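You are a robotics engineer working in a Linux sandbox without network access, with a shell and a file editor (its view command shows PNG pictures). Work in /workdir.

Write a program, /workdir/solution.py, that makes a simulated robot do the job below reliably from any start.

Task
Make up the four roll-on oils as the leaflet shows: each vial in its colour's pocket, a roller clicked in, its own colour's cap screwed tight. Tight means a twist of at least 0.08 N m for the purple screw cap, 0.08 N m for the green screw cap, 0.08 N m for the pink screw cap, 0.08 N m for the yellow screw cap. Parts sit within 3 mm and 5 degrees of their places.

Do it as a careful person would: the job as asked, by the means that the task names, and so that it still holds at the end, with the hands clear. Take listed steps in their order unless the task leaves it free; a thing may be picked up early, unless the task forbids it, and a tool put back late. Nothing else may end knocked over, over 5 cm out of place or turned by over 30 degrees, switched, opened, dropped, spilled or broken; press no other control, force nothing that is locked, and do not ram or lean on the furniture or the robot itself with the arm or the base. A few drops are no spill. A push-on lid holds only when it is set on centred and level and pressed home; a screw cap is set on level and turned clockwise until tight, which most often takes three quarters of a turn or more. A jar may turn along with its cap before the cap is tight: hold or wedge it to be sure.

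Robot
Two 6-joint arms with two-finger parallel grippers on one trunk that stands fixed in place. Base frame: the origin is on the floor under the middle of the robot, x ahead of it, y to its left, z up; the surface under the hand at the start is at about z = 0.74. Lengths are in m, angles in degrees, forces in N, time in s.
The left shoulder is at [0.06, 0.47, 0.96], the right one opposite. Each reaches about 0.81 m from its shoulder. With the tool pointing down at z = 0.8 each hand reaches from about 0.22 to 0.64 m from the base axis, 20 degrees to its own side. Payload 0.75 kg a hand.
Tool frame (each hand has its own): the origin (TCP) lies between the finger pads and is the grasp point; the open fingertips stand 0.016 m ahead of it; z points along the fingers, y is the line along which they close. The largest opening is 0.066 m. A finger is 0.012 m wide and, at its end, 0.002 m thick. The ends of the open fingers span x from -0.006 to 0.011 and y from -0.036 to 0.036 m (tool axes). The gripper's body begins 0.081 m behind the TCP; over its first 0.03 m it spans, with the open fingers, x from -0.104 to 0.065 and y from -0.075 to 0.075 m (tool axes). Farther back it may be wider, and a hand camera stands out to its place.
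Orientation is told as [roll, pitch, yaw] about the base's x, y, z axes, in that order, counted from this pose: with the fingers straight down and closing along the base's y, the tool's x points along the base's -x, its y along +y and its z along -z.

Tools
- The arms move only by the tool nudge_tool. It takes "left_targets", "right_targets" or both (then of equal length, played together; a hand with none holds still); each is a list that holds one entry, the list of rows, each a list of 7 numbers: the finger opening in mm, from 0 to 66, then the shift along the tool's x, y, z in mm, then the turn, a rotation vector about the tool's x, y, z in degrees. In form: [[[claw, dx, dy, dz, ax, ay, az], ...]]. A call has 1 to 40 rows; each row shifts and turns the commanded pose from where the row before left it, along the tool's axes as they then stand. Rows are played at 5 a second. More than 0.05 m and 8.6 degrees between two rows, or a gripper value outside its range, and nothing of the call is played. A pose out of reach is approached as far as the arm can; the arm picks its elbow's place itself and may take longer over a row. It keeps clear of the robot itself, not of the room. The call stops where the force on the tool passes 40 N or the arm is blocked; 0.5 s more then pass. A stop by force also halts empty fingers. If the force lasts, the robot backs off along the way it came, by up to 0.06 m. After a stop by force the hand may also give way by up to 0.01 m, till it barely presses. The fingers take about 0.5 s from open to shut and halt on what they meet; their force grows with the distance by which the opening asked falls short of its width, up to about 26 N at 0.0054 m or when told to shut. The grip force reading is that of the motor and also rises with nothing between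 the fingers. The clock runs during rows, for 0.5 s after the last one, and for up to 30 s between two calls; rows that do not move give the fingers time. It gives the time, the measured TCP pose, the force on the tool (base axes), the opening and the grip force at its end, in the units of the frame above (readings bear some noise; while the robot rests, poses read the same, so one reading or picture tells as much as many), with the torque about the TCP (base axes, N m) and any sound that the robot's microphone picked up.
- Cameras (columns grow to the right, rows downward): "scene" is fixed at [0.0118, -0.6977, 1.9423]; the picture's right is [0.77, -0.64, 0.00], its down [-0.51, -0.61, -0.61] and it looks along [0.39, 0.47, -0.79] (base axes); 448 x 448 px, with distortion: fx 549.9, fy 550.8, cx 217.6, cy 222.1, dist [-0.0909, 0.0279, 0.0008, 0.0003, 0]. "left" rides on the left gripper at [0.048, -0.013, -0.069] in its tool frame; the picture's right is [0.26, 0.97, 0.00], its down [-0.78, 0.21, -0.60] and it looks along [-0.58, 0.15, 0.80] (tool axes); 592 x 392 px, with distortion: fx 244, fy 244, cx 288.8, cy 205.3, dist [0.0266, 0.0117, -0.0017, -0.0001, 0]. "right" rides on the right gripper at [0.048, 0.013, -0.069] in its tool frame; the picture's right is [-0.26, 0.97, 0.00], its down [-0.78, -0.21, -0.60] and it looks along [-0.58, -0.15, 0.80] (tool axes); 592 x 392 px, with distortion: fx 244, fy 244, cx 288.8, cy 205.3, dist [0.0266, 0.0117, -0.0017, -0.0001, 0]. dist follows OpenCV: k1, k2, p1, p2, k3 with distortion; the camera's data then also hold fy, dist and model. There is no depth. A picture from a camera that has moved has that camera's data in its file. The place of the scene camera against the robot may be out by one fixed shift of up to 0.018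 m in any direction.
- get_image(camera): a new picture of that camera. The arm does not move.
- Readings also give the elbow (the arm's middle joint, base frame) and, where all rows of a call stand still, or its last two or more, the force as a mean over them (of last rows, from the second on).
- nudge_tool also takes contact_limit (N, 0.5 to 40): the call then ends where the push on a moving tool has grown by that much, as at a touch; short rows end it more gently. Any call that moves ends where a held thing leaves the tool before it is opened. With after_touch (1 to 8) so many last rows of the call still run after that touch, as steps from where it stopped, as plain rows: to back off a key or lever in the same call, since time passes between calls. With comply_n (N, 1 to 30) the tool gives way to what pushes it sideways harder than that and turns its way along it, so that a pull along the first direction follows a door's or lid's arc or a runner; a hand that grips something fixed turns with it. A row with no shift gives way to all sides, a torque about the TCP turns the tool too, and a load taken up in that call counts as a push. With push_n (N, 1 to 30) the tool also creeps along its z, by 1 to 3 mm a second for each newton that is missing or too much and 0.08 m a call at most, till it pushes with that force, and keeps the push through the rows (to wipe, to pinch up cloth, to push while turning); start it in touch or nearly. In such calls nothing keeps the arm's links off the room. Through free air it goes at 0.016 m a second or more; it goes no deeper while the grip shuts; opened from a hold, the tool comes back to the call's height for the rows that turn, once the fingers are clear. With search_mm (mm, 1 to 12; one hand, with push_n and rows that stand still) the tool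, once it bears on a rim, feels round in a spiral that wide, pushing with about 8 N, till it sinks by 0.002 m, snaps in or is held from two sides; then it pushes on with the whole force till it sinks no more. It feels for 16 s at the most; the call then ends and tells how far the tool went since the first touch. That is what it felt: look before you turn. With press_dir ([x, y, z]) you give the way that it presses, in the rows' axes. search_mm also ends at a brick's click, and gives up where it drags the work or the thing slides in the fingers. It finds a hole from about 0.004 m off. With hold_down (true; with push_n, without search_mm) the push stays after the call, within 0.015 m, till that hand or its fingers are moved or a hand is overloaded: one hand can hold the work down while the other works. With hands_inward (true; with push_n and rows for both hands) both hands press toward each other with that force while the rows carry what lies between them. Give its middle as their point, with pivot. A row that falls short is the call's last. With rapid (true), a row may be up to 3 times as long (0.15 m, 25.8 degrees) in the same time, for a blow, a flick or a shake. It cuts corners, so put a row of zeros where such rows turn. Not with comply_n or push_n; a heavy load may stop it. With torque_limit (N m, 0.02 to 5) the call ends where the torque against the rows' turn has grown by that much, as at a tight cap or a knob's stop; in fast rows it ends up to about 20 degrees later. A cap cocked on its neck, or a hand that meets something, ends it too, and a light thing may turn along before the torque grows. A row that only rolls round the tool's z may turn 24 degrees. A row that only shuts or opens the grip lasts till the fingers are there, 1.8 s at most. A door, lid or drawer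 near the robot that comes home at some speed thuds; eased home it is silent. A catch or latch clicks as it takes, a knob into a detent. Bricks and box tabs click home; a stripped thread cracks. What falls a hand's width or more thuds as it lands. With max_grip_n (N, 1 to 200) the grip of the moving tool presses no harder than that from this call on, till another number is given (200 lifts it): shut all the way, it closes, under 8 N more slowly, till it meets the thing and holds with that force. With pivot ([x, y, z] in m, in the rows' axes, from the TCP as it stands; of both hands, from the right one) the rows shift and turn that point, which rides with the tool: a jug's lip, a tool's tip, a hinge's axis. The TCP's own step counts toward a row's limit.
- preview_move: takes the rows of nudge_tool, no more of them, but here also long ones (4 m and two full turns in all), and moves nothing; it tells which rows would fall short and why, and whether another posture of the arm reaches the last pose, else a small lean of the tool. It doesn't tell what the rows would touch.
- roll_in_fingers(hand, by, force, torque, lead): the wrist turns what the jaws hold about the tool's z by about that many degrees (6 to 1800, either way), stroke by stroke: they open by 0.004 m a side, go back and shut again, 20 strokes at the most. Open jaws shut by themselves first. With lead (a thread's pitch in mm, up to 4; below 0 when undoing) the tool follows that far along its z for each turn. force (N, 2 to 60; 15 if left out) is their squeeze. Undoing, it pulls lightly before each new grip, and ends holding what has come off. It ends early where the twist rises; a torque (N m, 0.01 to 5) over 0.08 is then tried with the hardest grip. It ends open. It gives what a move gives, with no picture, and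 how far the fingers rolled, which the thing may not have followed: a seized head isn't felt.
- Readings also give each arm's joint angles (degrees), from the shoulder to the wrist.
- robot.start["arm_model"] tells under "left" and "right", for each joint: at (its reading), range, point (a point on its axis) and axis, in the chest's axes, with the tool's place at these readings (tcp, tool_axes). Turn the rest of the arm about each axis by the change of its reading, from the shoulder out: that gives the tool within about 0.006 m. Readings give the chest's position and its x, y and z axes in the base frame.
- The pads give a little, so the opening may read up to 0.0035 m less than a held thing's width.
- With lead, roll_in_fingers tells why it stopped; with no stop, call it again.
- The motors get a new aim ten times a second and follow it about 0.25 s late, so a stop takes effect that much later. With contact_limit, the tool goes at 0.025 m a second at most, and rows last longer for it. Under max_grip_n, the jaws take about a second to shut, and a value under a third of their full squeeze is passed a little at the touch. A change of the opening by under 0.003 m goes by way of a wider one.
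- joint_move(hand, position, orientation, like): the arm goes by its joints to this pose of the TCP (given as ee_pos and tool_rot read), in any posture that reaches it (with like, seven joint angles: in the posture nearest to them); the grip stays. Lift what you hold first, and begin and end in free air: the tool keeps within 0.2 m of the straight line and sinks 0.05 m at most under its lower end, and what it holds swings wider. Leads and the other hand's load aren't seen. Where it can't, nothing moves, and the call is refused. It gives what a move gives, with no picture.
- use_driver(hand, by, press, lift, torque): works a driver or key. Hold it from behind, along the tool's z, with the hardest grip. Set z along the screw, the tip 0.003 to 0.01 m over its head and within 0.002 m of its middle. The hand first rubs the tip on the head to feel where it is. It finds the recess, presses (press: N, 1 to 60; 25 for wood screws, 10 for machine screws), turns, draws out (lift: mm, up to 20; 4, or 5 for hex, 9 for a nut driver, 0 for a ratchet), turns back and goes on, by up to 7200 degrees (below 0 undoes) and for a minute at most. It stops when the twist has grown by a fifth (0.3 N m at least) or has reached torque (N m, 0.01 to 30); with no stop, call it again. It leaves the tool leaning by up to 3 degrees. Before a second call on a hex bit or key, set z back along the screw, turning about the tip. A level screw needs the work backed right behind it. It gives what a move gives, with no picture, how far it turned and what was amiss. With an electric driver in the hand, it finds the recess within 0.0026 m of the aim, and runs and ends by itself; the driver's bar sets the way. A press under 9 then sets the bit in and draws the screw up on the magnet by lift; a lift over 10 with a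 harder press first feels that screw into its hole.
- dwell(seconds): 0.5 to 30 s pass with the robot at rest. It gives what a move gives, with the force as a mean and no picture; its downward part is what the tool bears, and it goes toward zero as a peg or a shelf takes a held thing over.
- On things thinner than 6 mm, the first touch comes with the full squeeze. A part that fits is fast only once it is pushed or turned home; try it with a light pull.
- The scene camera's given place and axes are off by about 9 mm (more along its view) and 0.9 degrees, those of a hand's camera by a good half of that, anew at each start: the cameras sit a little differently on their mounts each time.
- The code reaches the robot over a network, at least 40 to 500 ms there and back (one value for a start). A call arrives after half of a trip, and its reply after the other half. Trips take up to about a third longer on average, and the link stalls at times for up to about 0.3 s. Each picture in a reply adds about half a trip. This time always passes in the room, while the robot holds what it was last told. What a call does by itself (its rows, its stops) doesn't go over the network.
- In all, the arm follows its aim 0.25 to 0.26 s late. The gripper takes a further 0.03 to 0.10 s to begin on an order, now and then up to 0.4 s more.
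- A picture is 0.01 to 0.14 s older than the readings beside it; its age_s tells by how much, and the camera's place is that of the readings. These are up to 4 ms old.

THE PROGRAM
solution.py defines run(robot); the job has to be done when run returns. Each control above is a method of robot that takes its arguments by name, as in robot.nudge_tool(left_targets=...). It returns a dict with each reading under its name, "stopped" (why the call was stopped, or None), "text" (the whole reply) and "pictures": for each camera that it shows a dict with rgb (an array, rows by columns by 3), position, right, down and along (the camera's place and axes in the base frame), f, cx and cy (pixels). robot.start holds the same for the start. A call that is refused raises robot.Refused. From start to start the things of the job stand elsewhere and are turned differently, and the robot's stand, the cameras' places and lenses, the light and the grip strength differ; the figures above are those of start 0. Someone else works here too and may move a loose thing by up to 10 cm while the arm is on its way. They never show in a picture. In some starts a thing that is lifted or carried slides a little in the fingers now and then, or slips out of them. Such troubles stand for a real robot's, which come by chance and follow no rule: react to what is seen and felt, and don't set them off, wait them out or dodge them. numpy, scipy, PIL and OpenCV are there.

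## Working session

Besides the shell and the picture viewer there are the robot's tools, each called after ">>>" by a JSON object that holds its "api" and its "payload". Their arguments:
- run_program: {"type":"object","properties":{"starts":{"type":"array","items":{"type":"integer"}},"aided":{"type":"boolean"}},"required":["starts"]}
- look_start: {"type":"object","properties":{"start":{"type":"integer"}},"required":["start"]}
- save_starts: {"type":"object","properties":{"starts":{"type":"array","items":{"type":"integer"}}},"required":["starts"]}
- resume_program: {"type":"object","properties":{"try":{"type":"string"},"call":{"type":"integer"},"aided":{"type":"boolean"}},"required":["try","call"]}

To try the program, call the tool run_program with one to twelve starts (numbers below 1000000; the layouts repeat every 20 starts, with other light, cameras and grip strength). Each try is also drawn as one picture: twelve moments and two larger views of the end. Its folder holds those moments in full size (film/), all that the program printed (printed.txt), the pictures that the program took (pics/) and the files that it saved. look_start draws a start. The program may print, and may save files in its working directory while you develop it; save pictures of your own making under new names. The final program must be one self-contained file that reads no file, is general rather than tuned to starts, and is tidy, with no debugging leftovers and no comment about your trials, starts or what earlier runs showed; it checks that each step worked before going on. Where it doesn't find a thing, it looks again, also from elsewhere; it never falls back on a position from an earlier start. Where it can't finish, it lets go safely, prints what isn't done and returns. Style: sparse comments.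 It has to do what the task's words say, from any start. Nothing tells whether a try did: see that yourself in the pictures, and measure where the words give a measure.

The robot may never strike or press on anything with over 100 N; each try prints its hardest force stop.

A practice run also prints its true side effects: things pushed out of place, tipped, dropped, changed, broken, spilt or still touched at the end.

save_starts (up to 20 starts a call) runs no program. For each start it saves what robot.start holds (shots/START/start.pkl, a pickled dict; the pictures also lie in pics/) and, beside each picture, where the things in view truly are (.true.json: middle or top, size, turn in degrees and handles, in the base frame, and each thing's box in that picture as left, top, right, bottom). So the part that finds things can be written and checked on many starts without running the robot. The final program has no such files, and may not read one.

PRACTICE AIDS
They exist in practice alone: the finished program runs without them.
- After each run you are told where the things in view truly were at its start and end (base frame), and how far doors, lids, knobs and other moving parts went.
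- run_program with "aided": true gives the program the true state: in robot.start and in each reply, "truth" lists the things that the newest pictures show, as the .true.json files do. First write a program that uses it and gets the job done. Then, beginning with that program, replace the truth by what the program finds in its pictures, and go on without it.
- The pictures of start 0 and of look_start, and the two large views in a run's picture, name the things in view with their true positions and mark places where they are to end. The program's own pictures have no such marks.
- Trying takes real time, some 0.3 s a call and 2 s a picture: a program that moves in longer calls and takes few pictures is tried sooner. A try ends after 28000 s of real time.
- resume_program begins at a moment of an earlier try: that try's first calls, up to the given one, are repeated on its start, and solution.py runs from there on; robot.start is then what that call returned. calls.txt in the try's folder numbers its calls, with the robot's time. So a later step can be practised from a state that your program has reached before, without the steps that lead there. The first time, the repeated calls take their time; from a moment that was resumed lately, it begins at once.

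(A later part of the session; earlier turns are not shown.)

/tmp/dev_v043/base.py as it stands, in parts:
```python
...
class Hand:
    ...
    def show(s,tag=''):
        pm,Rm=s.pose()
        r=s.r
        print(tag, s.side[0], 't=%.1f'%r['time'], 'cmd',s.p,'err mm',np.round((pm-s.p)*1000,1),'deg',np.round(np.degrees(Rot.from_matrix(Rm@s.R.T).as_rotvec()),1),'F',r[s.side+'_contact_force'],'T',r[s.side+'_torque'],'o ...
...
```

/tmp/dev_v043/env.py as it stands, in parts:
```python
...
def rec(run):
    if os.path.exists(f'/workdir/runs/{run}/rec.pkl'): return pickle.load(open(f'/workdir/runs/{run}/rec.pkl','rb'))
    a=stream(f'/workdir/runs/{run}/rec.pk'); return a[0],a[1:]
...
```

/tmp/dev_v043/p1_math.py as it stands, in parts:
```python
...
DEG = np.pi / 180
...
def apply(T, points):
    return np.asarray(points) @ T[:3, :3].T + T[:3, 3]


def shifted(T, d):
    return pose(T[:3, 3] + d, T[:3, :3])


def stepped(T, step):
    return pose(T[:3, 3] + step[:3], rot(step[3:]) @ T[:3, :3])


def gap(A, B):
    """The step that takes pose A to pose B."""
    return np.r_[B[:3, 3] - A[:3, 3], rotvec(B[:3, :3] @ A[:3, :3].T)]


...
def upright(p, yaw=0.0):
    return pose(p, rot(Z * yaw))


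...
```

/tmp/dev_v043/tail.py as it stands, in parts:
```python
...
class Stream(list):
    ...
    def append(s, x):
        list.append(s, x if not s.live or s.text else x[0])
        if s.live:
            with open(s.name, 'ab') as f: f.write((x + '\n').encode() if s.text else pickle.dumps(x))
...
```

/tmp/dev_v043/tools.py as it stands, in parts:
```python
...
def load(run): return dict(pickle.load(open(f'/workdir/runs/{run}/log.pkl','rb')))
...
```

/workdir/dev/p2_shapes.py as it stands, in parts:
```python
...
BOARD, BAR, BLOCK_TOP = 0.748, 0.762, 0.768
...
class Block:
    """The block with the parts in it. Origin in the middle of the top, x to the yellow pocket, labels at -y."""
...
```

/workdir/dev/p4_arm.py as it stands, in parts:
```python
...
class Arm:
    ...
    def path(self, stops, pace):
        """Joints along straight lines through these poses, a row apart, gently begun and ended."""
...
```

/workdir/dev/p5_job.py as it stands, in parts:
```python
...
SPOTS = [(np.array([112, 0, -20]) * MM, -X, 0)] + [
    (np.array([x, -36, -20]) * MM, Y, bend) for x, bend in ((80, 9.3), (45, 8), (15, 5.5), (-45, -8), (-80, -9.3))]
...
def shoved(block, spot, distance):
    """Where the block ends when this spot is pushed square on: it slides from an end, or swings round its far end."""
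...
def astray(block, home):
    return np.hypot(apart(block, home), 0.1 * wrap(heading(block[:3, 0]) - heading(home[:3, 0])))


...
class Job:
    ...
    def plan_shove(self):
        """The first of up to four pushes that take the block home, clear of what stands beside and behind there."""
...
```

View /workdir/runs/052_start207/film.png

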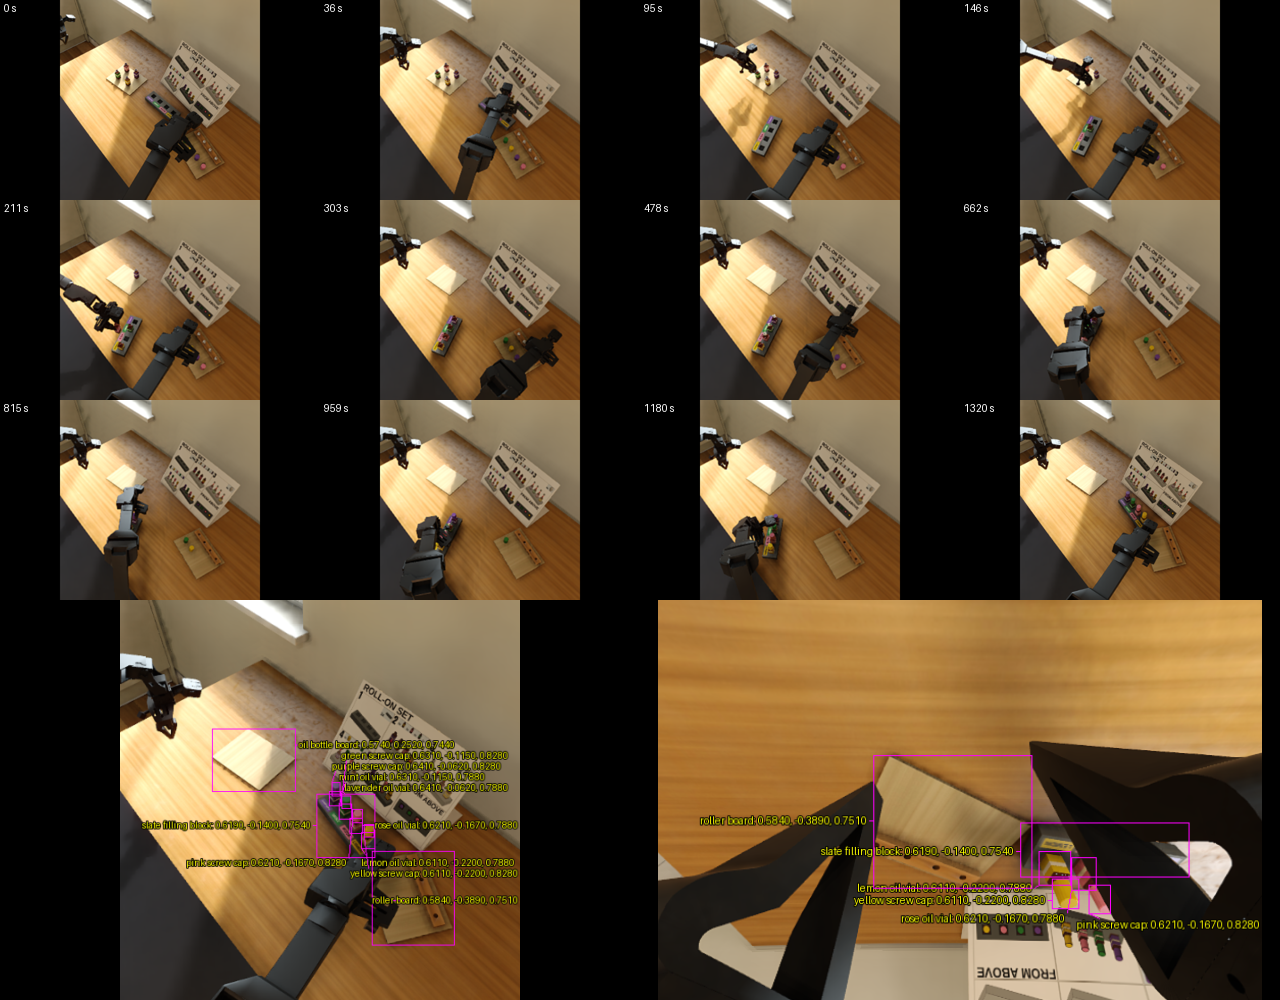

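```bash
cd /workdir/runs && grep -n "block at\|drag\|astray\|shove\|expect" 052_start207/notes.txt | cut -c1-220; echo; grep -n "block at\|drag\|astray\|shove\|expect" 052_start211/notes.txt | cut -c1-220; cat ../dev/back.py; cat ../dev/calls.py
```

```text
13:   17 block at [ 0.59 -0.06] -89.02 spare -0.1721
14:   17 drag 0.03025 yellow [ 0.27 -0.09  0.77]
19:   19 block at [ 0.62 -0.15] -88.82 spare -0.2589
20:   19 drag 0.02591 pink [ 0.31 -0.09  0.77]
40:   39 block at [ 0.33 -0.07] -154.1 spare 0.03453
41:   39 drag 0.04275 pink [ 0.31 -0.1   0.77]
769:  647 astray 0.3152 [-283.85   77.87    0.      0.      0.    -64.67] [([0.335, -0.078, 0.754], -153.0)]
770:  652 shove (array([ 0.01, -0.04, -0.02]), array([0., 1., 0.]), 5.5) 0.15
795:  669 expect [-185.98  -11.36    0.      0.      0.    -20.65]
801:  672 astray 0.1933 [-192.68  -11.44    0.      0.      0.     -5.81] [([0.429, -0.168, 0.754], -94.0)]
802:  678 shove (array([ 0.04, -0.04, -0.02]), array([0., 1., 0.]), 8) 0.09
818:  689 expect [-125.47   -1.14    0.      0.      0.     24.13]
823:  692 astray 0.1346 [-126.26   -6.28    0.      0.      0.     26.48] [([0.494, -0.162, 0.754], -61.0)]
824:  698 shove (array([-0.04, -0.04, -0.02]), array([0., 1., 0.]), -8) 0.12
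843:  711 expect [-40.48   4.     0.     0.     0.   -13.64]
849:  714 astray 0.05835 [-43.18  24.04   0.     0.     0.   -17.77] [([0.579, -0.135, 0.754], -106.0)]
850:  720 shove (array([ 0.01, -0.04, -0.02]), array([0., 1., 0.]), 5.5) 0.045
860:  727 expect [-1.29 14.82  0.    0.    0.   -4.91]
865:  730 astray 0.0287 [ -1.69  17.96   0.     0.     0.   -12.79] [([0.619, -0.14, 0.754], -101.0)]

14:   22 block at [ 0.59 -0.03] -77.52 spare -0.1657
15:   22 drag 0.04121 yellow [ 0.26 -0.12  0.77]
22:   26 block at [ 0.54 -0.02] -85.96 spare -0.125
23:   26 drag 0.04372 yellow [ 0.26 -0.13  0.77]
42:   45 block at [ 0.33 -0.08] -147.6 spare 0.03867
733:  614 astray 0.2363 [-202.68  -57.57    0.      0.      0.    -61.27] [([0.331, -0.084, 0.754], -147.0)]
734:  620 shove (array([ 0.04, -0.04, -0.02]), array([0., 1., 0.]), 8) 0.045
744:  627 expect [-183.84  -81.82    0.      0.      0.    -46.09]
749:  630 astray 0.2177 [-185.87  -81.29    0.      0.      0.    -45.27] [([0.348, -0.11, 0.754], -131.0)]
750:  636 shove (array([ 0.01, -0.04, -0.02]), array([0., 1., 0.]), 5.5) 0.015
757:  641 expect [-175.47  -91.63    0.      0.      0.    -41.17]
762:  644 astray 0.2127 [-178.62  -90.51    0.      0.      0.    -41.09] [([0.355, -0.119, 0.754], -126.0)]
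763:  650 shove (array([ 0.11,  0.  , -0.02]), array([-1., -0., -0.]), 0) 0.15
788:  667 expect [-85.95  26.81   0.     0.     0.   -41.17]
793:  670 astray 0.1165 [-84.63  24.99   0.     0.     0.   -43.57] [([0.45, -0.003, 0.754], -129.0)]
794:  674 shove (array([ 0.08, -0.04, -0.02]), array([0., 1., 0.]), 9.3) 0.15
819:  691 expect [-3.44 -1.82  0.    0.    0.    1.9 ]
824:  694 astray 0.007521 [-4.54 -1.4   0.    0.    0.    3.34] [([0.529, -0.028, 0.754], -82.0)]
from env import *
import re
for run in sorted(glob.glob('/workdir/runs/'+sys.argv[1])):
    L=open(run+'/notes.txt').read().splitlines()
    S,R=rec(os.path.basename(run)); B=[t for r in [S]+[x[2] for x in R] for t in r.get('truth',[]) if 'block' in t['name']]
    out=[]
    for l in L:
        if ' astray ' in l or ' shove ' in l or ' expect ' in l or 'TROUBLE' in l and out:
            l=re.sub(r'\s+',' ',l); l=re.sub(r' 0\. 0\. 0\.','',l); out.append(l[:110])
    print(os.path.basename(run),'true miss mm',np.round(1000*np.subtract(B[-1]['centre'],B[0]['centre'])[:2]),'deg',B[-1]['yaw']-B[0]['yaw'],'pushes',sum(' expect ' in l for l in out))
    if len(sys.argv)>2: print('\n'.join(out))
from env import *
S,R=rec(sys.argv[1]); a,b=int(sys.argv[2]),int(sys.argv[3]); pat=sys.argv[4].split(','); s=sys.argv[5] if len(sys.argv)>5 else 'right'
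for i in range(a,b+1):
    n,kw,r=R[i-1]; rows=kw.get(s+'_targets',[[]])[0]
    p=np.array(r.get(s+'_ee_pos',[0,0,0]))
    ts=[t for t in r.get('truth',[]) if any(q in t['name'] for q in pat) and (np.linalg.norm(t['centre']-p)<.1 or 'block' in t['name'] or not p.any())]
    print(i,n[:6],len(rows),np.sum(rows,0)[1:].round(1) if rows else '',rows[-1][0] if rows else '',(p*1000).round(1),r.get(s+'_opening'),r.get(s+'_contact_force'),r.get('heard') or '',[(t['name'][:6],[int(round(c*1000)) for c in t['centre']],t['yaw'],t['tilt']) for t in ts][:3])
```

```bash
cd /workdir/dev && cat > tr1.py <<'E'
import sys,pickle,numpy as np
f=open(f'/workdir/runs/{sys.argv[1]}/rec.pk','rb'); recs=[('start',{},pickle.load(f))]
while True:
    try: recs.append(pickle.load(f))
    except EOFError: break
last={}
for i,(n,kw,r) in enumerate(recs):
    for t in r.get('truth',[]):
        if 'block' in t['name'] or 'board' in t['name']:
            k=t['name']; v=np.r_[t['centre'][:2],t['yaw']/1000]
            if k not in last or np.abs(v-last[k]).max()>0.003:
                print(i,n,'%.0f'%r['time'],k,np.round(v*1000),np.round(np.array(r.get('right_ee_pos',[0,0,0]))*1000)); last[k]=v
E
python3 tr1.py 052_start207; echo; python3 tr1.py 052_start211
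```

```text
0 start 0 slate filling block [598. -66. -88.] [ 362. -357. 1034.]
0 start 0 roller board [ 550. -390. -104.] [ 362. -357. 1034.]
2 nudge_tool 5 oil bottle board [574. 252. -81.] [ 362. -357. 1034.]
18 nudge_tool 29 slate filling block [ 625. -155.  -88.] [ 593. -158.  829.]
25 nudge_tool 45 slate filling block [ 598. -152.  -98.] [ 600. -171.  774.]
26 nudge_tool 48 slate filling block [ 571. -143. -108.] [ 569. -162.  775.]
27 nudge_tool 50 slate filling block [ 536. -131. -122.] [ 528. -148.  775.]
28 nudge_tool 52 slate filling block [ 504. -124. -132.] [ 492. -137.  776.]
29 nudge_tool 54 slate filling block [ 474. -116. -140.] [ 456. -129.  776.]
30 nudge_tool 56 slate filling block [ 441. -106. -145.] [ 418. -120.  777.]
31 nudge_tool 59 slate filling block [ 410.  -97. -150.] [ 382. -111.  777.]
32 nudge_tool 61 slate filling block [ 372.  -86. -153.] [344. -99. 776.]
33 nudge_tool 63 slate filling block [ 336.  -78. -153.] [308. -90. 776.]
657 nudge_tool 1173 slate filling block [ 340.  -92. -146.] [304. -63. 773.]
659 nudge_tool 1178 slate filling block [ 349. -109. -138.] [312. -83. 772.]
661 nudge_tool 1183 slate filling block [ 362. -125. -128.] [ 324. -102.  770.]
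663 nudge_tool 1188 slate filling block [ 375. -139. -121.] [ 335. -119.  770.]
665 nudge_tool 1193 slate filling block [ 392. -151. -111.] [ 350. -137.  769.]
667 nudge_tool 1198 slate filling block [ 409. -160. -102.] [ 365. -151.  768.]
669 nudge_tool 1203 slate filling block [ 429. -168.  -94.] [ 385. -163.  769.]
683 nudge_tool 1226 slate filling block [ 444. -169.  -87.] [ 401. -211.  769.]
685 nudge_tool 1231 slate filling block [ 460. -169.  -78.] [ 424. -215.  768.]
685 nudge_tool 1231 roller board [ 564. -392. -110.] [ 424. -215.  768.]
687 nudge_tool 1236 slate filling block [ 477. -166.  -70.] [ 448. -216.  767.]
687 nudge_tool 1236 roller board [ 578. -391. -117.] [ 448. -216.  767.]
689 nudge_tool 1241 slate filling block [ 494. -162.  -61.] [ 472. -213.  768.]
689 nudge_tool 1241 roller board [ 584. -389. -120.] [ 472. -213.  768.]
703 nudge_tool 1261 slate filling block [ 510. -152.  -71.] [ 453. -122.  769.]
705 nudge_tool 1266 slate filling block [ 526. -145.  -80.] [ 474. -111.  770.]
707 nudge_tool 1272 slate filling block [ 543. -140.  -88.] [ 497. -101.  769.]
709 nudge_tool 1277 slate filling block [ 561. -136.  -98.] [521. -94. 770.]
711 nudge_tool 1282 slate filling block [ 579. -135. -106.] [545. -90. 771.]
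725 nudge_tool 1303 slate filling block [ 596. -138. -103.] [ 549. -139.  768.]
727 nudge_tool 1308 slate filling block [ 619. -140. -101.] [ 571. -146.  768.]

0 start 0 slate filling block [596. -31. -78.] [ 349. -281. 1028.]
0 start 0 roller board [ 553. -389.  -82.] [ 349. -281. 1028.]
0 start 0 oil bottle board [565. 247. -93.] [ 349. -281. 1028.]
23 nudge_tool 37 slate filling block [542. -26. -87.] [ 600. -120.  830.]
32 nudge_tool 57 slate filling block [522. -28. -98.] [ 516. -103.  775.]
33 nudge_tool 59 slate filling block [ 506.  -31. -107.] [ 484. -106.  780.]
34 nudge_tool 61 slate filling block [ 486.  -35. -116.] [ 448. -110.  781.]
35 nudge_tool 64 slate filling block [ 460.  -46. -125.] [ 409. -113.  781.]
36 nudge_tool 66 slate filling block [ 431.  -58. -133.] [ 370. -117.  781.]
37 nudge_tool 68 slate filling block [ 399.  -70. -139.] [ 333. -123.  779.]
38 nudge_tool 70 slate filling block [ 365.  -78. -144.] [ 295. -125.  779.]
39 nudge_tool 73 slate filling block [ 331.  -85. -147.] [ 258. -128.  780.]
625 nudge_tool 1157 slate filling block [ 338.  -98. -140.] [275. -92. 776.]
627 nudge_tool 1162 slate filling block [ 348. -110. -131.] [ 286. -112.  775.]
641 nudge_tool 1188 slate filling block [ 355. -119. -127.] [ 310. -102.  772.]
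655 nudge_tool 1211 slate filling block [ 369. -102. -127.] [ 295. -194.  769.]
657 nudge_tool 1217 slate filling block [ 382.  -87. -127.] [ 308. -178.  768.]
659 nudge_tool 1222 slate filling block [ 396.  -70. -128.] [ 321. -161.  768.]
661 nudge_tool 1227 slate filling block [ 410.  -54. -129.] [ 333. -144.  768.]
663 nudge_tool 1232 slate filling block [ 424.  -37. -129.] [ 348. -127.  768.]
665 nudge_tool 1237 slate filling block [ 438.  -19. -129.] [ 361. -109.  768.]
667 nudge_tool 1242 slate filling block [ 450.   -3. -129.] [374. -94. 767.]
679 nudge_tool 1265 slate filling block [ 456.   -9. -124.] [375. -48. 774.]
681 nudge_tool 1270 slate filling block [ 467.  -17. -117.] [392. -65. 774.]
683 nudge_tool 1275 slate filling block [ 478.  -23. -110.] [410. -78. 773.]
685 nudge_tool 1280 slate filling block [ 490.  -26. -103.] [430. -88. 775.]
687 nudge_tool 1286 slate filling block [503. -28. -96.] [450. -98. 772.]
689 nudge_tool 1291 slate filling block [515. -29. -89.] [ 472. -104.  772.]
691 nudge_tool 1296 slate filling block [529. -28. -82.] [ 495. -109.  772.]
```

```bash
cd /workdir/dev && cat m1.py; cat env.py; python3 - <<'E'
import json,glob
f=sorted(glob.glob('/workdir/shots/*/pics/*scene*.true.json'))[0]
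d=json.load(open(f))
for t in (d if isinstance(d,list) else d.get('things',d)):
    print({k:t[k] for k in t if k in('name','centre','size','yaw','middle','top')})
E
sed -n 283,402p p5_job.py
```

```text
from env import *
import time
from multiprocessing import Pool
S=pickle.load(open('/workdir/shots/1000/start.pkl','rb'))
class R: start=S
homes=[(.577,-.021,-112),(.589,-.055,-64),(.548,-.01,-68),(.585,-.022,-86),(.615,-.093,-89),(.544,-.045,-67),(.601,-.034,-95),(.598,-.066,-88),(.572,-.056,-82),(.553,-.09,-80),(.543,-.093,-100),(.596,-.03,-78),(.559,-.044,-107),(.562,-.074,-84),(.598,-.068,-113),(.557,-.039,-93),(.59,-.123,-87),(.547,-.06,-87),(.575,-.081,-90),(.614,-.112,-106)]
nows=[(.317,-.073,-142),(.328,-.071,-151),(.332,-.076,-143),(.323,-.073,-155),(.319,-.072,-150),(.332,-.077,-144),(.328,-.083,-154),(.339,-.084,-155),(.334,-.07,-156),(.328,-.077,-157),(.332,-.066,-160),(.333,-.081,-153)]*2
U=lambda h: upright([h[0],h[1],BLOCK_TOP],h[2]*DEG)
def one(i):
    job=Job(R); rng=np.random.default_rng(i); h,n=homes[i%20],nows[i%20]
    lim=.25+rng.normal()*.008; job.right.gets_to=lambda T: T[0,3]>lim
    off=np.r_[.008+rng.normal()*.005,rng.normal()*.008,0]
    job.home,job.block=shifted(U(h),off-X*.008),shifted(U(n),off); out=[]; t=time.time(); ext=[]
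    for k in range(12):
        plan=job.plan_shove() if astray(job.block,job.home)>.018 else None
        if plan is None: break
        spot,d=plan; out.append('%s:%d'%([i for i,s in enumerate(SPOTS) if s is spot][0],round(d*1000)))
        real=(spot[0],spot[1],spot[2]+rng.normal()*(1.4 if abs(spot[2])<6 and spot[2] else .6))
        job.block=stepped(shoved(job.block,real,d+rng.normal()*.003),np.r_[rng.normal(size=2)*(.002+.03*d),0,0,0,rng.normal()*DEG])
        ext.append(apply(shifted(job.block,-off),Block.corners))
    ext=np.vstack(ext+[apply(U(n),Block.corners)]); far=ext[ext[:,0]>.46]; g=show(gap(job.home,job.block))
    return astray(job.block,job.home),len(out),'%s %s miss %s ymin %.3f ymax %.3f over %.3f %.0fs'%(h,' '.join(out),g[[0,1,5]].round(),far[:,1].min(initial=0),far[:,1].max(initial=0),ext[:,0].max()-apply(U(h),Block.corners)[:,0].max(),time.time()-t)
if __name__=='__main__':
    res=Pool(2).map(one,range(int(sys.argv[1])))
    a=np.array([r[0] for r in res])*1000; print('astray',np.percentile(a,[50,90,97,100]).round(),'pushes',np.mean([r[1] for r in res]),max(r[1] for r in res))
    for r in sorted(res,reverse=True)[:8]: print('%.0f'%(1000*r[0]),r[2])
    import re
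    for k,f in (('ymin',min),('ymax',max),('over',max)): print(k,f(float(re.search(k+r' (\S+)',r[2])[1]) for r in res))
import sys,pickle,json,glob,os
sys.path.insert(0,'/workdir/dev')
from tools import bgr,zoom,mont,pic
for f in sorted(glob.glob('/workdir/dev/p[1-9]_*.py')): exec(compile(open(f).read(),f,'exec'))
exec(open('/workdir/dev/tail.py').read())
def stream(f):
    out=[]
    with open(f,'rb') as h:
        while True:
            try: out.append(pickle.load(h))
            except Exception: return out
def rec(run):
    if os.path.exists(f'/workdir/runs/{run}/rec.pkl'): return pickle.load(open(f'/workdir/runs/{run}/rec.pkl','rb'))
    a=stream(f'/workdir/runs/{run}/rec.pk'); return a[0],a[1:]
def truth(r,n): return [t for t in r.get('truth',[]) if n in t['name']]
{'name': 'slate filling block', 'centre': [0.577, -0.021, 0.754], 'size': [0.224, 0.072, 0.028], 'yaw': -112.0}
{'name': 'lavender oil vial', 'centre': [0.607, 0.205, 0.784], 'size': [0.024, 0.024, 0.072], 'yaw': -99.0}
{'name': 'mint oil vial', 'centre': [0.542, 0.306, 0.784], 'size': [0.024, 0.024, 0.072], 'yaw': -99.0}
{'name': 'rose oil vial', 'centre': [0.621, 0.294, 0.784], 'size': [0.024, 0.024, 0.072], 'yaw': -99.0}
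{'name': 'lemon oil vial', 'centre': [0.528, 0.217, 0.784], 'size': [0.024, 0.024, 0.072], 'yaw': -99.0}
{'name': 'roller ball', 'centre': [0.611, -0.321, 0.764], 'size': [0.015, 0.015, 0.023], 'yaw': -84.0}
{'name': 'purple screw cap', 'centre': [0.542, -0.43, 0.763], 'size': [0.023, 0.023, 0.03], 'yaw': -84.0}
{'name': 'roller ball', 'centre': [0.617, -0.371, 0.764], 'size': [0.015, 0.015, 0.023], 'yaw': -84.0}
{'name': 'green screw cap', 'centre': [0.532, -0.327, 0.763], 'size': [0.023, 0.023, 0.03], 'yaw': -84.0}
{'name': 'roller ball', 'centre': [0.622, -0.421, 0.764], 'size': [0.015, 0.015, 0.023], 'yaw': -84.0}
{'name': 'pink screw cap', 'centre': [0.547, -0.482, 0.763], 'size': [0.023, 0.023, 0.03], 'yaw': -84.0}
{'name': 'roller ball', 'centre': [0.627, -0.471, 0.764], 'size': [0.015, 0.015, 0.023], 'yaw': -84.0}
{'name': 'yellow screw cap', 'centre': [0.537, -0.378, 0.763], 'size': [0.023, 0.023, 0.03], 'yaw': -84.0}
{'name': 'roller board', 'centre': [0.569, -0.401, 0.751], 'size': [0.22, 0.17, 0.022], 'yaw': -84.0}
            before, part = part, self.see_again(view, shape, part, height)
            note("  near", back, show(gap(before, part)))
            if apart(before, part) > 5 * MM + back / 6:
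                raise Trouble(f"the {shape.name} has been moved")
            if shape is not ROLLER:
                misfits += view.colour_misfits(shape, part, self.mask(view, True))
            if not back and apart(before, part) < 2 * MM:
                break
        colour = min(colours, key=lambda c: (misfits[COLOURS.index(c)], COLOURS.index(c)))
        note("colour", colour, misfits, truths(arm))
        if shape is not ROLLER and not misfits.any():
            raise Trouble(f"the colour of the {shape.name} is not to be seen")
        if part[2, 3] > height + PLUG / 2:
            note("RETRY on plug")
            arm.settle(shifted(arm.pose, Z * (PLUG + MM)))
        load = Load(arm, shape, part)
        load.held[1, 3] -= apply(load.held, Z * shape.grip_height)[1]
        arm.set_grip(0, 6)
        note("grip", arm.opening, arm.reading("gripper_force"), show(gap(DOWN4, load.held)), truths(arm))
        if not -4 * MM < arm.opening - shape.width < 2 * MM:
            raise Trouble(f"the fingers have not closed on the {shape.name}")
        self.load = load
        arm.move(shifted(arm.pose, Z * 0.02), pace=6 * MM)
        self.see_held(arm.look())
        if shape is not ROLLER and np.linalg.norm(load.held[:3, 3] - load.taken[:3, 3]) > 7 * MM:
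            raise Trouble(f"the {shape.name} has slid in the fingers")
        return colour

    def carry(self, arm, goal, heights):
        """Brings the load to just over its goal, looking at both on the way down. Gives the hand's pose there."""
        load = self.load
        aside = np.r_[self.chance.uniform(-0.7, 0.7, 2) * MM * min(load.misses, 2), 0]
        load.misses += 1
        for attempt in range(6):
            self.retrying |= attempt > 0
            if self.spare_room(self.block) < 0:
                raise Trouble("the block is out of reach")
            ahead = 0.03 - 0.14 * np.tan(lean_of(load.held))
            arm.travel(arm.within_reach(goal(None) @ pose([ahead, 0, heights[0]]) @ inv(load.held)), pace=25 * MM)
            for height in heights:
                if height != heights[0]:
                    arm.move(shifted(T, Z * height), pace=8 * MM)
                view, before = arm.look(), self.block
                self.see_held(view)
                if self.see_block(view) is None:
                    self.find_block(arm)
                    break
                T = arm.drawn_in(shifted(goal(view), aside) @ inv(load.held), load.shape.undershoot)
                note("over", height, show(gap(shifted(T, Z * height), arm.pose)), truths(arm))
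                if apart(before, self.block) > 5 * MM + height / 6:
                    note("MOVED block", show(gap(before, self.block)))
                    break
            else:
                arm.settle(shifted(T, Z * height), within=0.9 * MM)
                return T
        raise Trouble("the block does not stay in one place")

    def release(self, arm):
        arm.relax()
        arm.set_grip(arm.opening + 14 * MM)
        self.load = None

    def put_back(self, arm):
        """Lowers the load where it was taken until it stands. A roller's plug has to find its hole."""
        load = self.load
        if not load or arm.opening < 4 * MM:
            return
        T = arm.true_pose(load.joints) @ load.taken @ inv(load.held)
        if apart(arm.pose, T) > 0.015:
            arm.travel(shifted(T, Z * 0.045), pace=20 * MM)
        for attempt in range(8 if load.shape is ROLLER else 0):
            aim = shifted(T, np.r_[self.vary(2) * attempt * 0.4 * MM, 0])
            arm.settle(shifted(aim, Z * (PLUG + 3 * MM)))
            arm.move(shifted(aim, Z * 3 * MM), pace=2 * MM, learn=False)
            if arm.pose[2, 3] < T[2, 3] + 6 * MM:
                return
        for height in np.arange(-MM, min(arm.pose[2, 3] - T[2, 3], 0.045), 5 * MM)[::-1]:
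            arm.move(shifted(T, Z * height), pace=3 * MM, learn=False)
            note("lower", height, arm.pose[2, 3] - T[2, 3], truths(arm))
            if arm.pose[2, 3] > T[2, 3] + height + 4 * MM:
                return

    def withdraw(self, arm):
        if arm.grip == 0 and arm.opening > 3 * MM:
            self.release(arm)
        self.load = None
        T = arm.within_reach(backed(arm.pose, 0.04))
        arm.move(T, arm.lifted(T), pace=15 * MM, learn=False)

    # ------------------------------------------------------------ the block

    def spare_room(self, block):
        """By how much a block that stands there is within reach for what is left to do."""
        spare = [1]
        for colour, pocket in POCKETS.items():
            p = apply(block, pocket)
            if colour not in self.vials:
                spare.append(self.left.spare_reach(hand_pose(p + Z * 0.06, heading(block[:3, 1]), VIAL.tilt)))
            if colour not in self.tight:
                spare.append(self.right.spare_reach(hand_pose(p + Z * 0.09, 0)))
        return min(spare)

    def poking(self, p):
        return self.right.reaching(p, self.right.facing(p), 4 * DEG, FINGERTIP)

    def plan_drag(self):
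        options = []
        for colour in [c for c in COLOURS if c not in self.vials]:
            if self.poking(apply(self.block, POCKETS[colour])) is not None:
                for x, y in itertools.product(np.arange(0.24, 0.5, 0.01), np.arange(-0.2, 0.05, 0.01)):
                    goal = np.array([x, y, BLOCK_TOP])
                    end = dragged(self.block, POCKETS[colour], goal)
                    if apply(end, Block.corners)[:, 0].min() > 0.212 and np.hypot(x, y) > 0.28:
                        options.append((self.spare_room(end), colour, goal))
        return max(options, key=lambda option: option[0], default=(-1, None, None))

    def bring_block(self, arm):
        """Slides the block by one of its pockets to where both arms can work on it."""
        for _ in range(5):
            spare = self.spare_room(self.block)
```

```bash
cd /workdir/dev && cp p5_job.py p5_return_v2.txt && python3 - <<'E'
import json,glob,numpy as np
for s in range(1000,1020):
    ts={}
    for f in glob.glob(f'/workdir/shots/{s}/pics/*.true.json'):
        d=json.load(open(f))
        for t in (d if isinstance(d,list) else d.get('things',d)): ts[t['name']]=t
    print(s,[(k[:8],t['centre'][:2],t['yaw'],t['size'] if s<1003 else '') for k,t in ts.items() if 'board' in k or 'block' in k or 'leaf' in k], set(ts)-{k for k in ts if any(w in k for w in ('vial','cap','roller','board','block'))})
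E
cat > tr2.py <<'E'
from env import *
for run in sorted(glob.glob('/workdir/runs/'+sys.argv[1])):
    S,R=rec(os.path.basename(run)); last={}; out=[]
    for i,r in enumerate([S]+[x[2] for x in R]):
        for t in r.get('truth',[]):
            k=t['name']
            if k=='roller ball': continue
            c=np.array(t['centre'])
            if k in last and np.linalg.norm(c-last[k][0])>.012 and i-last[k][1]<=2:
                hands=[np.linalg.norm(np.array(r.get(s+'_ee_pos',[9,9,9]))-last[k][0]) for s in('left','right')]
                if 'board' in k or (abs(c[2]-last[k][0][2])<.012 and c[2]<.79 and min(hands)>.04 and 'block' not in k and last[k][0][0]>.45 and abs(last[k][0][1])>.19): out.append((i,k[:12],(last[k][0]*1000).round().tolist(),(c*1000).round().tolist()))
            last[k]=(c,i)
    print(os.path.basename(run),out[:3])
E
python3 tr2.py '052_*'; python3 tr2.py '04[5-7]_*' | grep -v '\[\]$' | head -40
```

```text
1000 [('slate fi', [0.577, -0.021], -112.0, [0.224, 0.072, 0.028])] set()
1001 [('slate fi', [0.589, -0.055], -64.0, [0.224, 0.072, 0.028]), ('roller b', [0.553, -0.387], -101.0, [0.22, 0.17, 0.022]), ('oil bott', [0.577, 0.257], -89.0, [0.22, 0.17, 0.008])] set()
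1002 [('slate fi', [0.548, -0.01], -68.0, [0.224, 0.072, 0.028]), ('roller b', [0.566, -0.38], -101.0, [0.22, 0.17, 0.022]), ('oil bott', [0.562, 0.259], -85.0, [0.22, 0.17, 0.008])] set()
1003 [('slate fi', [0.585, -0.022], -86.0, ''), ('roller b', [0.558, -0.389], -90.0, ''), ('oil bott', [0.576, 0.245], -92.0, '')] set()
1004 [('slate fi', [0.615, -0.093], -89.0, ''), ('roller b', [0.555, -0.397], -76.0, ''), ('oil bott', [0.558, 0.253], -82.0, '')] set()
1005 [('slate fi', [0.544, -0.045], -67.0, ''), ('roller b', [0.565, -0.39], -90.0, ''), ('oil bott', [0.555, 0.261], -92.0, '')] set()
1006 [('slate fi', [0.601, -0.034], -95.0, ''), ('roller b', [0.573, -0.39], -98.0, ''), ('oil bott', [0.567, 0.238], -90.0, '')] set()
1007 [('slate fi', [0.598, -0.066], -88.0, ''), ('roller b', [0.55, -0.39], -104.0, ''), ('oil bott', [0.574, 0.252], -81.0, '')] set()
1008 [('slate fi', [0.572, -0.056], -82.0, ''), ('roller b', [0.551, -0.397], -83.0, '')] set()
1009 [('slate fi', [0.553, -0.09], -80.0, ''), ('oil bott', [0.565, 0.25], -90.0, ''), ('roller b', [0.55, -0.399], -94.0, '')] set()
1010 [('slate fi', [0.543, -0.093], -100.0, ''), ('oil bott', [0.555, 0.248], -93.0, ''), ('roller b', [0.546, -0.377], -94.0, '')] set()
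1011 [('slate fi', [0.596, -0.03], -78.0, ''), ('roller b', [0.553, -0.389], -82.0, '')] set()
1012 [('slate fi', [0.559, -0.044], -107.0, ''), ('roller b', [0.572, -0.39], -91.0, '')] set()
1013 [('slate fi', [0.562, -0.074], -84.0, ''), ('roller b', [0.547, -0.391], -97.0, ''), ('oil bott', [0.564, 0.245], -99.0, ''), ('roll-on ', [0.776, -0.131], -86.0, '')] {'roll-on set leaflet'}
1014 [('slate fi', [0.598, -0.068], -113.0, ''), ('oil bott', [0.57, 0.252], -91.0, ''), ('roller b', [0.57, -0.398], -87.0, '')] set()
1015 [('slate fi', [0.557, -0.039], -93.0, ''), ('roller b', [0.559, -0.382], -94.0, ''), ('oil bott', [0.566, 0.253], -90.0, '')] set()
1016 [('slate fi', [0.59, -0.123], -87.0, ''), ('roller b', [0.568, -0.386], -90.0, ''), ('oil bott', [0.572, 0.24], -94.0, '')] set()
1017 [('slate fi', [0.547, -0.06], -87.0, ''), ('oil bott', [0.561, 0.244], -87.0, ''), ('roller b', [0.578, -0.389], -90.0, '')] set()
1018 [('slate fi', [0.575, -0.081], -90.0, ''), ('roller b', [0.555, -0.391], -87.0, ''), ('oil bott', [0.562, 0.239], -87.0, '')] set()
1019 [('slate fi', [0.614, -0.112], -106.0, ''), ('roller b', [0.549, -0.386], -95.0, '')] set()
052_start200 [(434, 'yellow screw', [538.0, -378.0, 763.0], [533.0, -461.0, 763.0]), (672, 'lemon oil vi', [467.0, -204.0, 788.0], [493.0, -196.0, 788.0])]
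052_start201 [(715, 'lemon oil vi', [477.0, -216.0, 788.0], [510.0, -206.0, 788.0]), (717, 'lemon oil vi', [510.0, -206.0, 788.0], [540.0, -192.0, 788.0]), (719, 'lemon oil vi', [540.0, -192.0, 788.0], [569.0, -172.0, 788.0])]
052_start202 []
052_start203 [(536, 'green screw ', [530.0, -310.0, 763.0], [549.0, -392.0, 763.0])]
052_start204 [(638, 'lemon oil vi', [459.0, -233.0, 788.0], [485.0, -230.0, 788.0]), (640, 'lemon oil vi', [486.0, -230.0, 788.0], [514.0, -224.0, 788.0]), (642, 'lemon oil vi', [514.0, -224.0, 788.0], [543.0, -214.0, 788.0])]
052_start205 []
052_start206 []
052_start207 [(685, 'rose oil via', [453.0, -195.0, 788.0], [473.0, -193.0, 788.0]), (685, 'lemon oil vi', [456.0, -249.0, 788.0], [484.0, -246.0, 788.0]), (685, 'roller board', [551.0, -391.0, 751.0], [564.0, -392.0, 751.0])]
052_start208 []
052_start209 []
052_start210 []
052_start211 []Traceback (most recent call last):
  File "/workdir/dev/tr2.py", line 3, in <module>
    S,R=rec(os.path.basename(run)); last={}; out=[]
        ~~~^^^^^^^^^^^^^^^^^^^^^^^
  File "/workdir/dev/env.py", line 14, in rec
    a=stream(f'/workdir/runs/{run}/rec.pk'); return a[0],a[1:]
  File "/workdir/dev/env.py", line 8, in stream
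    with open(f,'rb') as h:
         ~~~~^^^^^^^^
FileNotFoundError: [Errno 2] No such file or directory: '/workdir/runs/045_start2000/rec.pk'
```

```bash
cd /workdir/dev && cat > m2.py <<'E'
from env import *
import time
from multiprocessing import Pool
S=pickle.load(open('/workdir/shots/1000/start.pkl','rb'))
class R: start=S
homes=[(.577,-.021,-112),(.589,-.055,-64),(.548,-.01,-68),(.585,-.022,-86),(.615,-.093,-89),(.544,-.045,-67),(.601,-.034,-95),(.598,-.066,-88),(.572,-.056,-82),(.553,-.09,-80),(.543,-.093,-100),(.596,-.03,-78),(.559,-.044,-107),(.562,-.074,-84),(.598,-.068,-113),(.557,-.039,-93),(.59,-.123,-87),(.547,-.06,-87),(.575,-.081,-90),(.614,-.112,-106)]
rb=[(.569,-.401,-84),(.553,-.387,-101),(.566,-.38,-101),(.558,-.389,-90),(.555,-.397,-76),(.565,-.39,-90),(.573,-.39,-98),(.55,-.39,-104),(.551,-.397,-83),(.55,-.399,-94),(.546,-.377,-94),(.553,-.389,-82),(.572,-.39,-91),(.547,-.391,-97),(.57,-.398,-87),(.559,-.382,-94),(.568,-.386,-90),(.578,-.389,-90),(.555,-.391,-87),(.549,-.386,-95)]
vb=[(.564,.257,-99),(.577,.257,-89),(.562,.259,-85),(.576,.245,-92),(.558,.253,-82),(.555,.261,-92),(.567,.238,-90),(.574,.252,-81),(.565,.25,-90),(.565,.25,-90),(.555,.248,-93),(.565,.247,-93),(.565,.25,-90),(.564,.245,-99),(.57,.252,-91),(.566,.253,-90),(.572,.24,-94),(.561,.244,-87),(.562,.239,-87),(.565,.25,-90)]
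nows=[(.317,-.073,-142),(.328,-.071,-151),(.332,-.076,-143),(.323,-.073,-155),(.319,-.072,-150),(.332,-.077,-144),(.328,-.083,-154),(.339,-.084,-155),(.334,-.07,-156),(.328,-.077,-157),(.332,-.066,-160),(.333,-.081,-153)]*2
U=lambda h: upright([h[0],h[1],BLOCK_TOP],h[2]*DEG)
def sep(A,ha,B,hb):
    best=-1
    for T in (A,B):
        for k in (0,1):
            n=T[:3,k]; best=max(best,abs(n@(A[:3,3]-B[:3,3]))-sum(abs(n@A[:3,j])*ha[j]+abs(n@B[:3,j])*hb[j] for j in (0,1)))
    return best
def one(i):
    job=Job(R); rng=np.random.default_rng(i); h,n=homes[i%20],nows[(i*7+i//20)%20]
    lim=.25+rng.normal()*.008; job.right.gets_to=lambda T: T[0,3]>lim
    off=np.r_[.008+rng.normal()*.005,rng.normal()*.008,0]
    H=U(h); boards=[U(rb[i%20]),U(vb[i%20])]
    if 'moved' in sys.argv:
        while True:
            a=rng.uniform(0,6.3); H=upright(U(h)[:3,3]+rng.uniform(.04,.1)*np.r_[np.cos(a),np.sin(a),0],(h[2]+rng.uniform(-15,15))*DEG)
            if min(sep(H,(.112,.036),b,(.11,.085)) for b in boards)>.005 and H[0,3]<.64: break
    job.places=[apply(boards[0],[x,y,0])+off for x in (-.076,-.025,.025,.076) for y in (.05,-.03)]+[apply(boards[1],[x,y,0])+off+rng.normal(size=3)*.008 for x in (-.045,.045) for y in (.05,-.03)]
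    job.home,job.block=shifted(H,off-X*.008),shifted(U(n),off); out=[]; t=time.time(); ext=[]; room=[]
    for k in range(10):
        plan=job.plan_shove() if astray(job.block,job.home)>.018 else None
        if plan is None: break
        spot,d=plan; out.append('%s:%d'%([i for i,s in enumerate(SPOTS) if s is spot][0],round(d*1000)))
        real=(spot[0],spot[1],spot[2]+rng.normal()*(1.4 if abs(spot[2])<6 and spot[2] else .6))
        d+=rng.normal()*.003; e=np.r_[rng.normal(size=2)*(.002+.03*d),0,0,0,rng.normal()*DEG]
        for f in np.linspace(.1,1,10):
            B=stepped(shoved(job.block,real,d*f),e*f); room.append([sep(shifted(B,-off),(.112,.036),b,(.11,.085)) for b in boards])
        job.block=B
        ext.append(apply(shifted(job.block,-off),Block.corners))
    ext=np.vstack(ext+[apply(U(n),Block.corners)]); g=show(gap(job.home,job.block)); room=np.min(room+[[1,1]],0)*1000
    return astray(job.block,job.home),len(out),room.min(),'%s %s miss %s room %s xmax %.3f %.0fs'%(h,' '.join(out),g[[0,1,5]].round(),room.round(),ext[:,0].max(),time.time()-t),ext[:,0].max()
if __name__=='__main__':
    res=Pool(2).map(one,range(int(sys.argv[1])))
    a=np.array([r[0] for r in res])*1000; print('astray',np.percentile(a,[50,90,97,100]).round(),'pushes',np.mean([r[1] for r in res]),max(r[1] for r in res))
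    print('room',np.percentile([r[2] for r in res],[0,3,10,50]).round(),'xmax',max(r[4] for r in res))
    for r in sorted(res,reverse=True)[:4]: print('%.0f'%(1000*r[0]),r[3])
    for r in sorted(res,key=lambda r:r[2])[:4]: print('%.0f'%(1000*r[0]),r[3])
E
time python3 m2.py 100; time python3 m2.py 60 moved
```

```text
astray [10. 19. 27. 50.] pushes 4.44 8
room [-19.  14.  22.  50.] xmax 0.6873492272587562
50 (0.553, -0.09, -80) 3:60 0:60 3:150 miss [-8. 29. 23.] room [83. 88.] xmax 0.628 3s
37 (0.615, -0.093, -89) 3:120 0:90 2:45 3:135 5:90 miss [15. 29. 11.] room [63. 98.] xmax 0.680 5s
27 (0.562, -0.074, -84) 2:90 0:75 3:150 miss [-16.  21.   3.] room [84. 71.] xmax 0.591 3s
26 (0.557, -0.039, -93) 2:75 0:150 3:120 0:15 miss [  6.  -9. -14.] room [92. 43.] xmax 0.622 3s
7 (0.548, -0.01, -68) 3:60 2:45 3:120 0:135 1:90 4:45 miss [ 3. -6.  2.] room [-19.  44.] xmax 0.622 8s
7 (0.614, -0.112, -106) 3:135 2:150 0:30 4:135 miss [-0.  6.  1.] room [ -8. 127.] xmax 0.670 5s
12 (0.614, -0.112, -106) 3:135 2:135 4:135 miss [ 4. -8. -5.] room [  9. 136.] xmax 0.683 4s
9 (0.585, -0.022, -86) 3:75 0:150 0:15 3:120 miss [4. 8. 1.] room [112.  14.] xmax 0.626 4s
astray [13. 24. 35. 37.] pushes 4.6 8
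room [-50. -10.   4.  41.] xmax 0.7154356067897305
37 (0.601, -0.034, -95) 2:90 0:60 3:105 5:105 miss [13. 35.  2.] room [66. 77.] xmax 0.602 4s
37 (0.559, -0.044, -107) 3:75 0:150 0:60 2:90 miss [-25. -14.  14.] room [153.   6.] xmax 0.610 7s
35 (0.589, -0.055, -64) 2:60 0:90 0:15 1:90 1:150 miss [ 20. -21. -11.] room [83. 69.] xmax 0.646 7s
32 (0.548, -0.01, -68) 2:60 0:45 0:30 1:90 1:135 0:30 miss [ 17.  16. -13.] room [42. 77.] xmax 0.598 7s
12 (0.589, -0.055, -64) 3:120 1:150 2:120 5:75 miss [ 7. -9.  2.] room [-50. 152.] xmax 0.705 6s
15 (0.543, -0.093, -100) 2:150 3:45 0:15 miss [-10. -10.  -4.] room [-14. 147.] xmax 0.494 1s
10 (0.572, -0.056, -82) 3:135 2:75 3:105 4:30 0:30 miss [ 1. -5. -5.] room [ -9. 138.] xmax 0.629 3s
10 (0.553, -0.09, -80) 3:150 3:135 5:90 miss [-9. -1.  3.] room [ -7. 139.] xmax 0.636 3s
real	4m33.732s
user	8m42.028s
sys	0m0.231s

real	2m22.156s
user	4m30.651s
sys	0m0.163s
```

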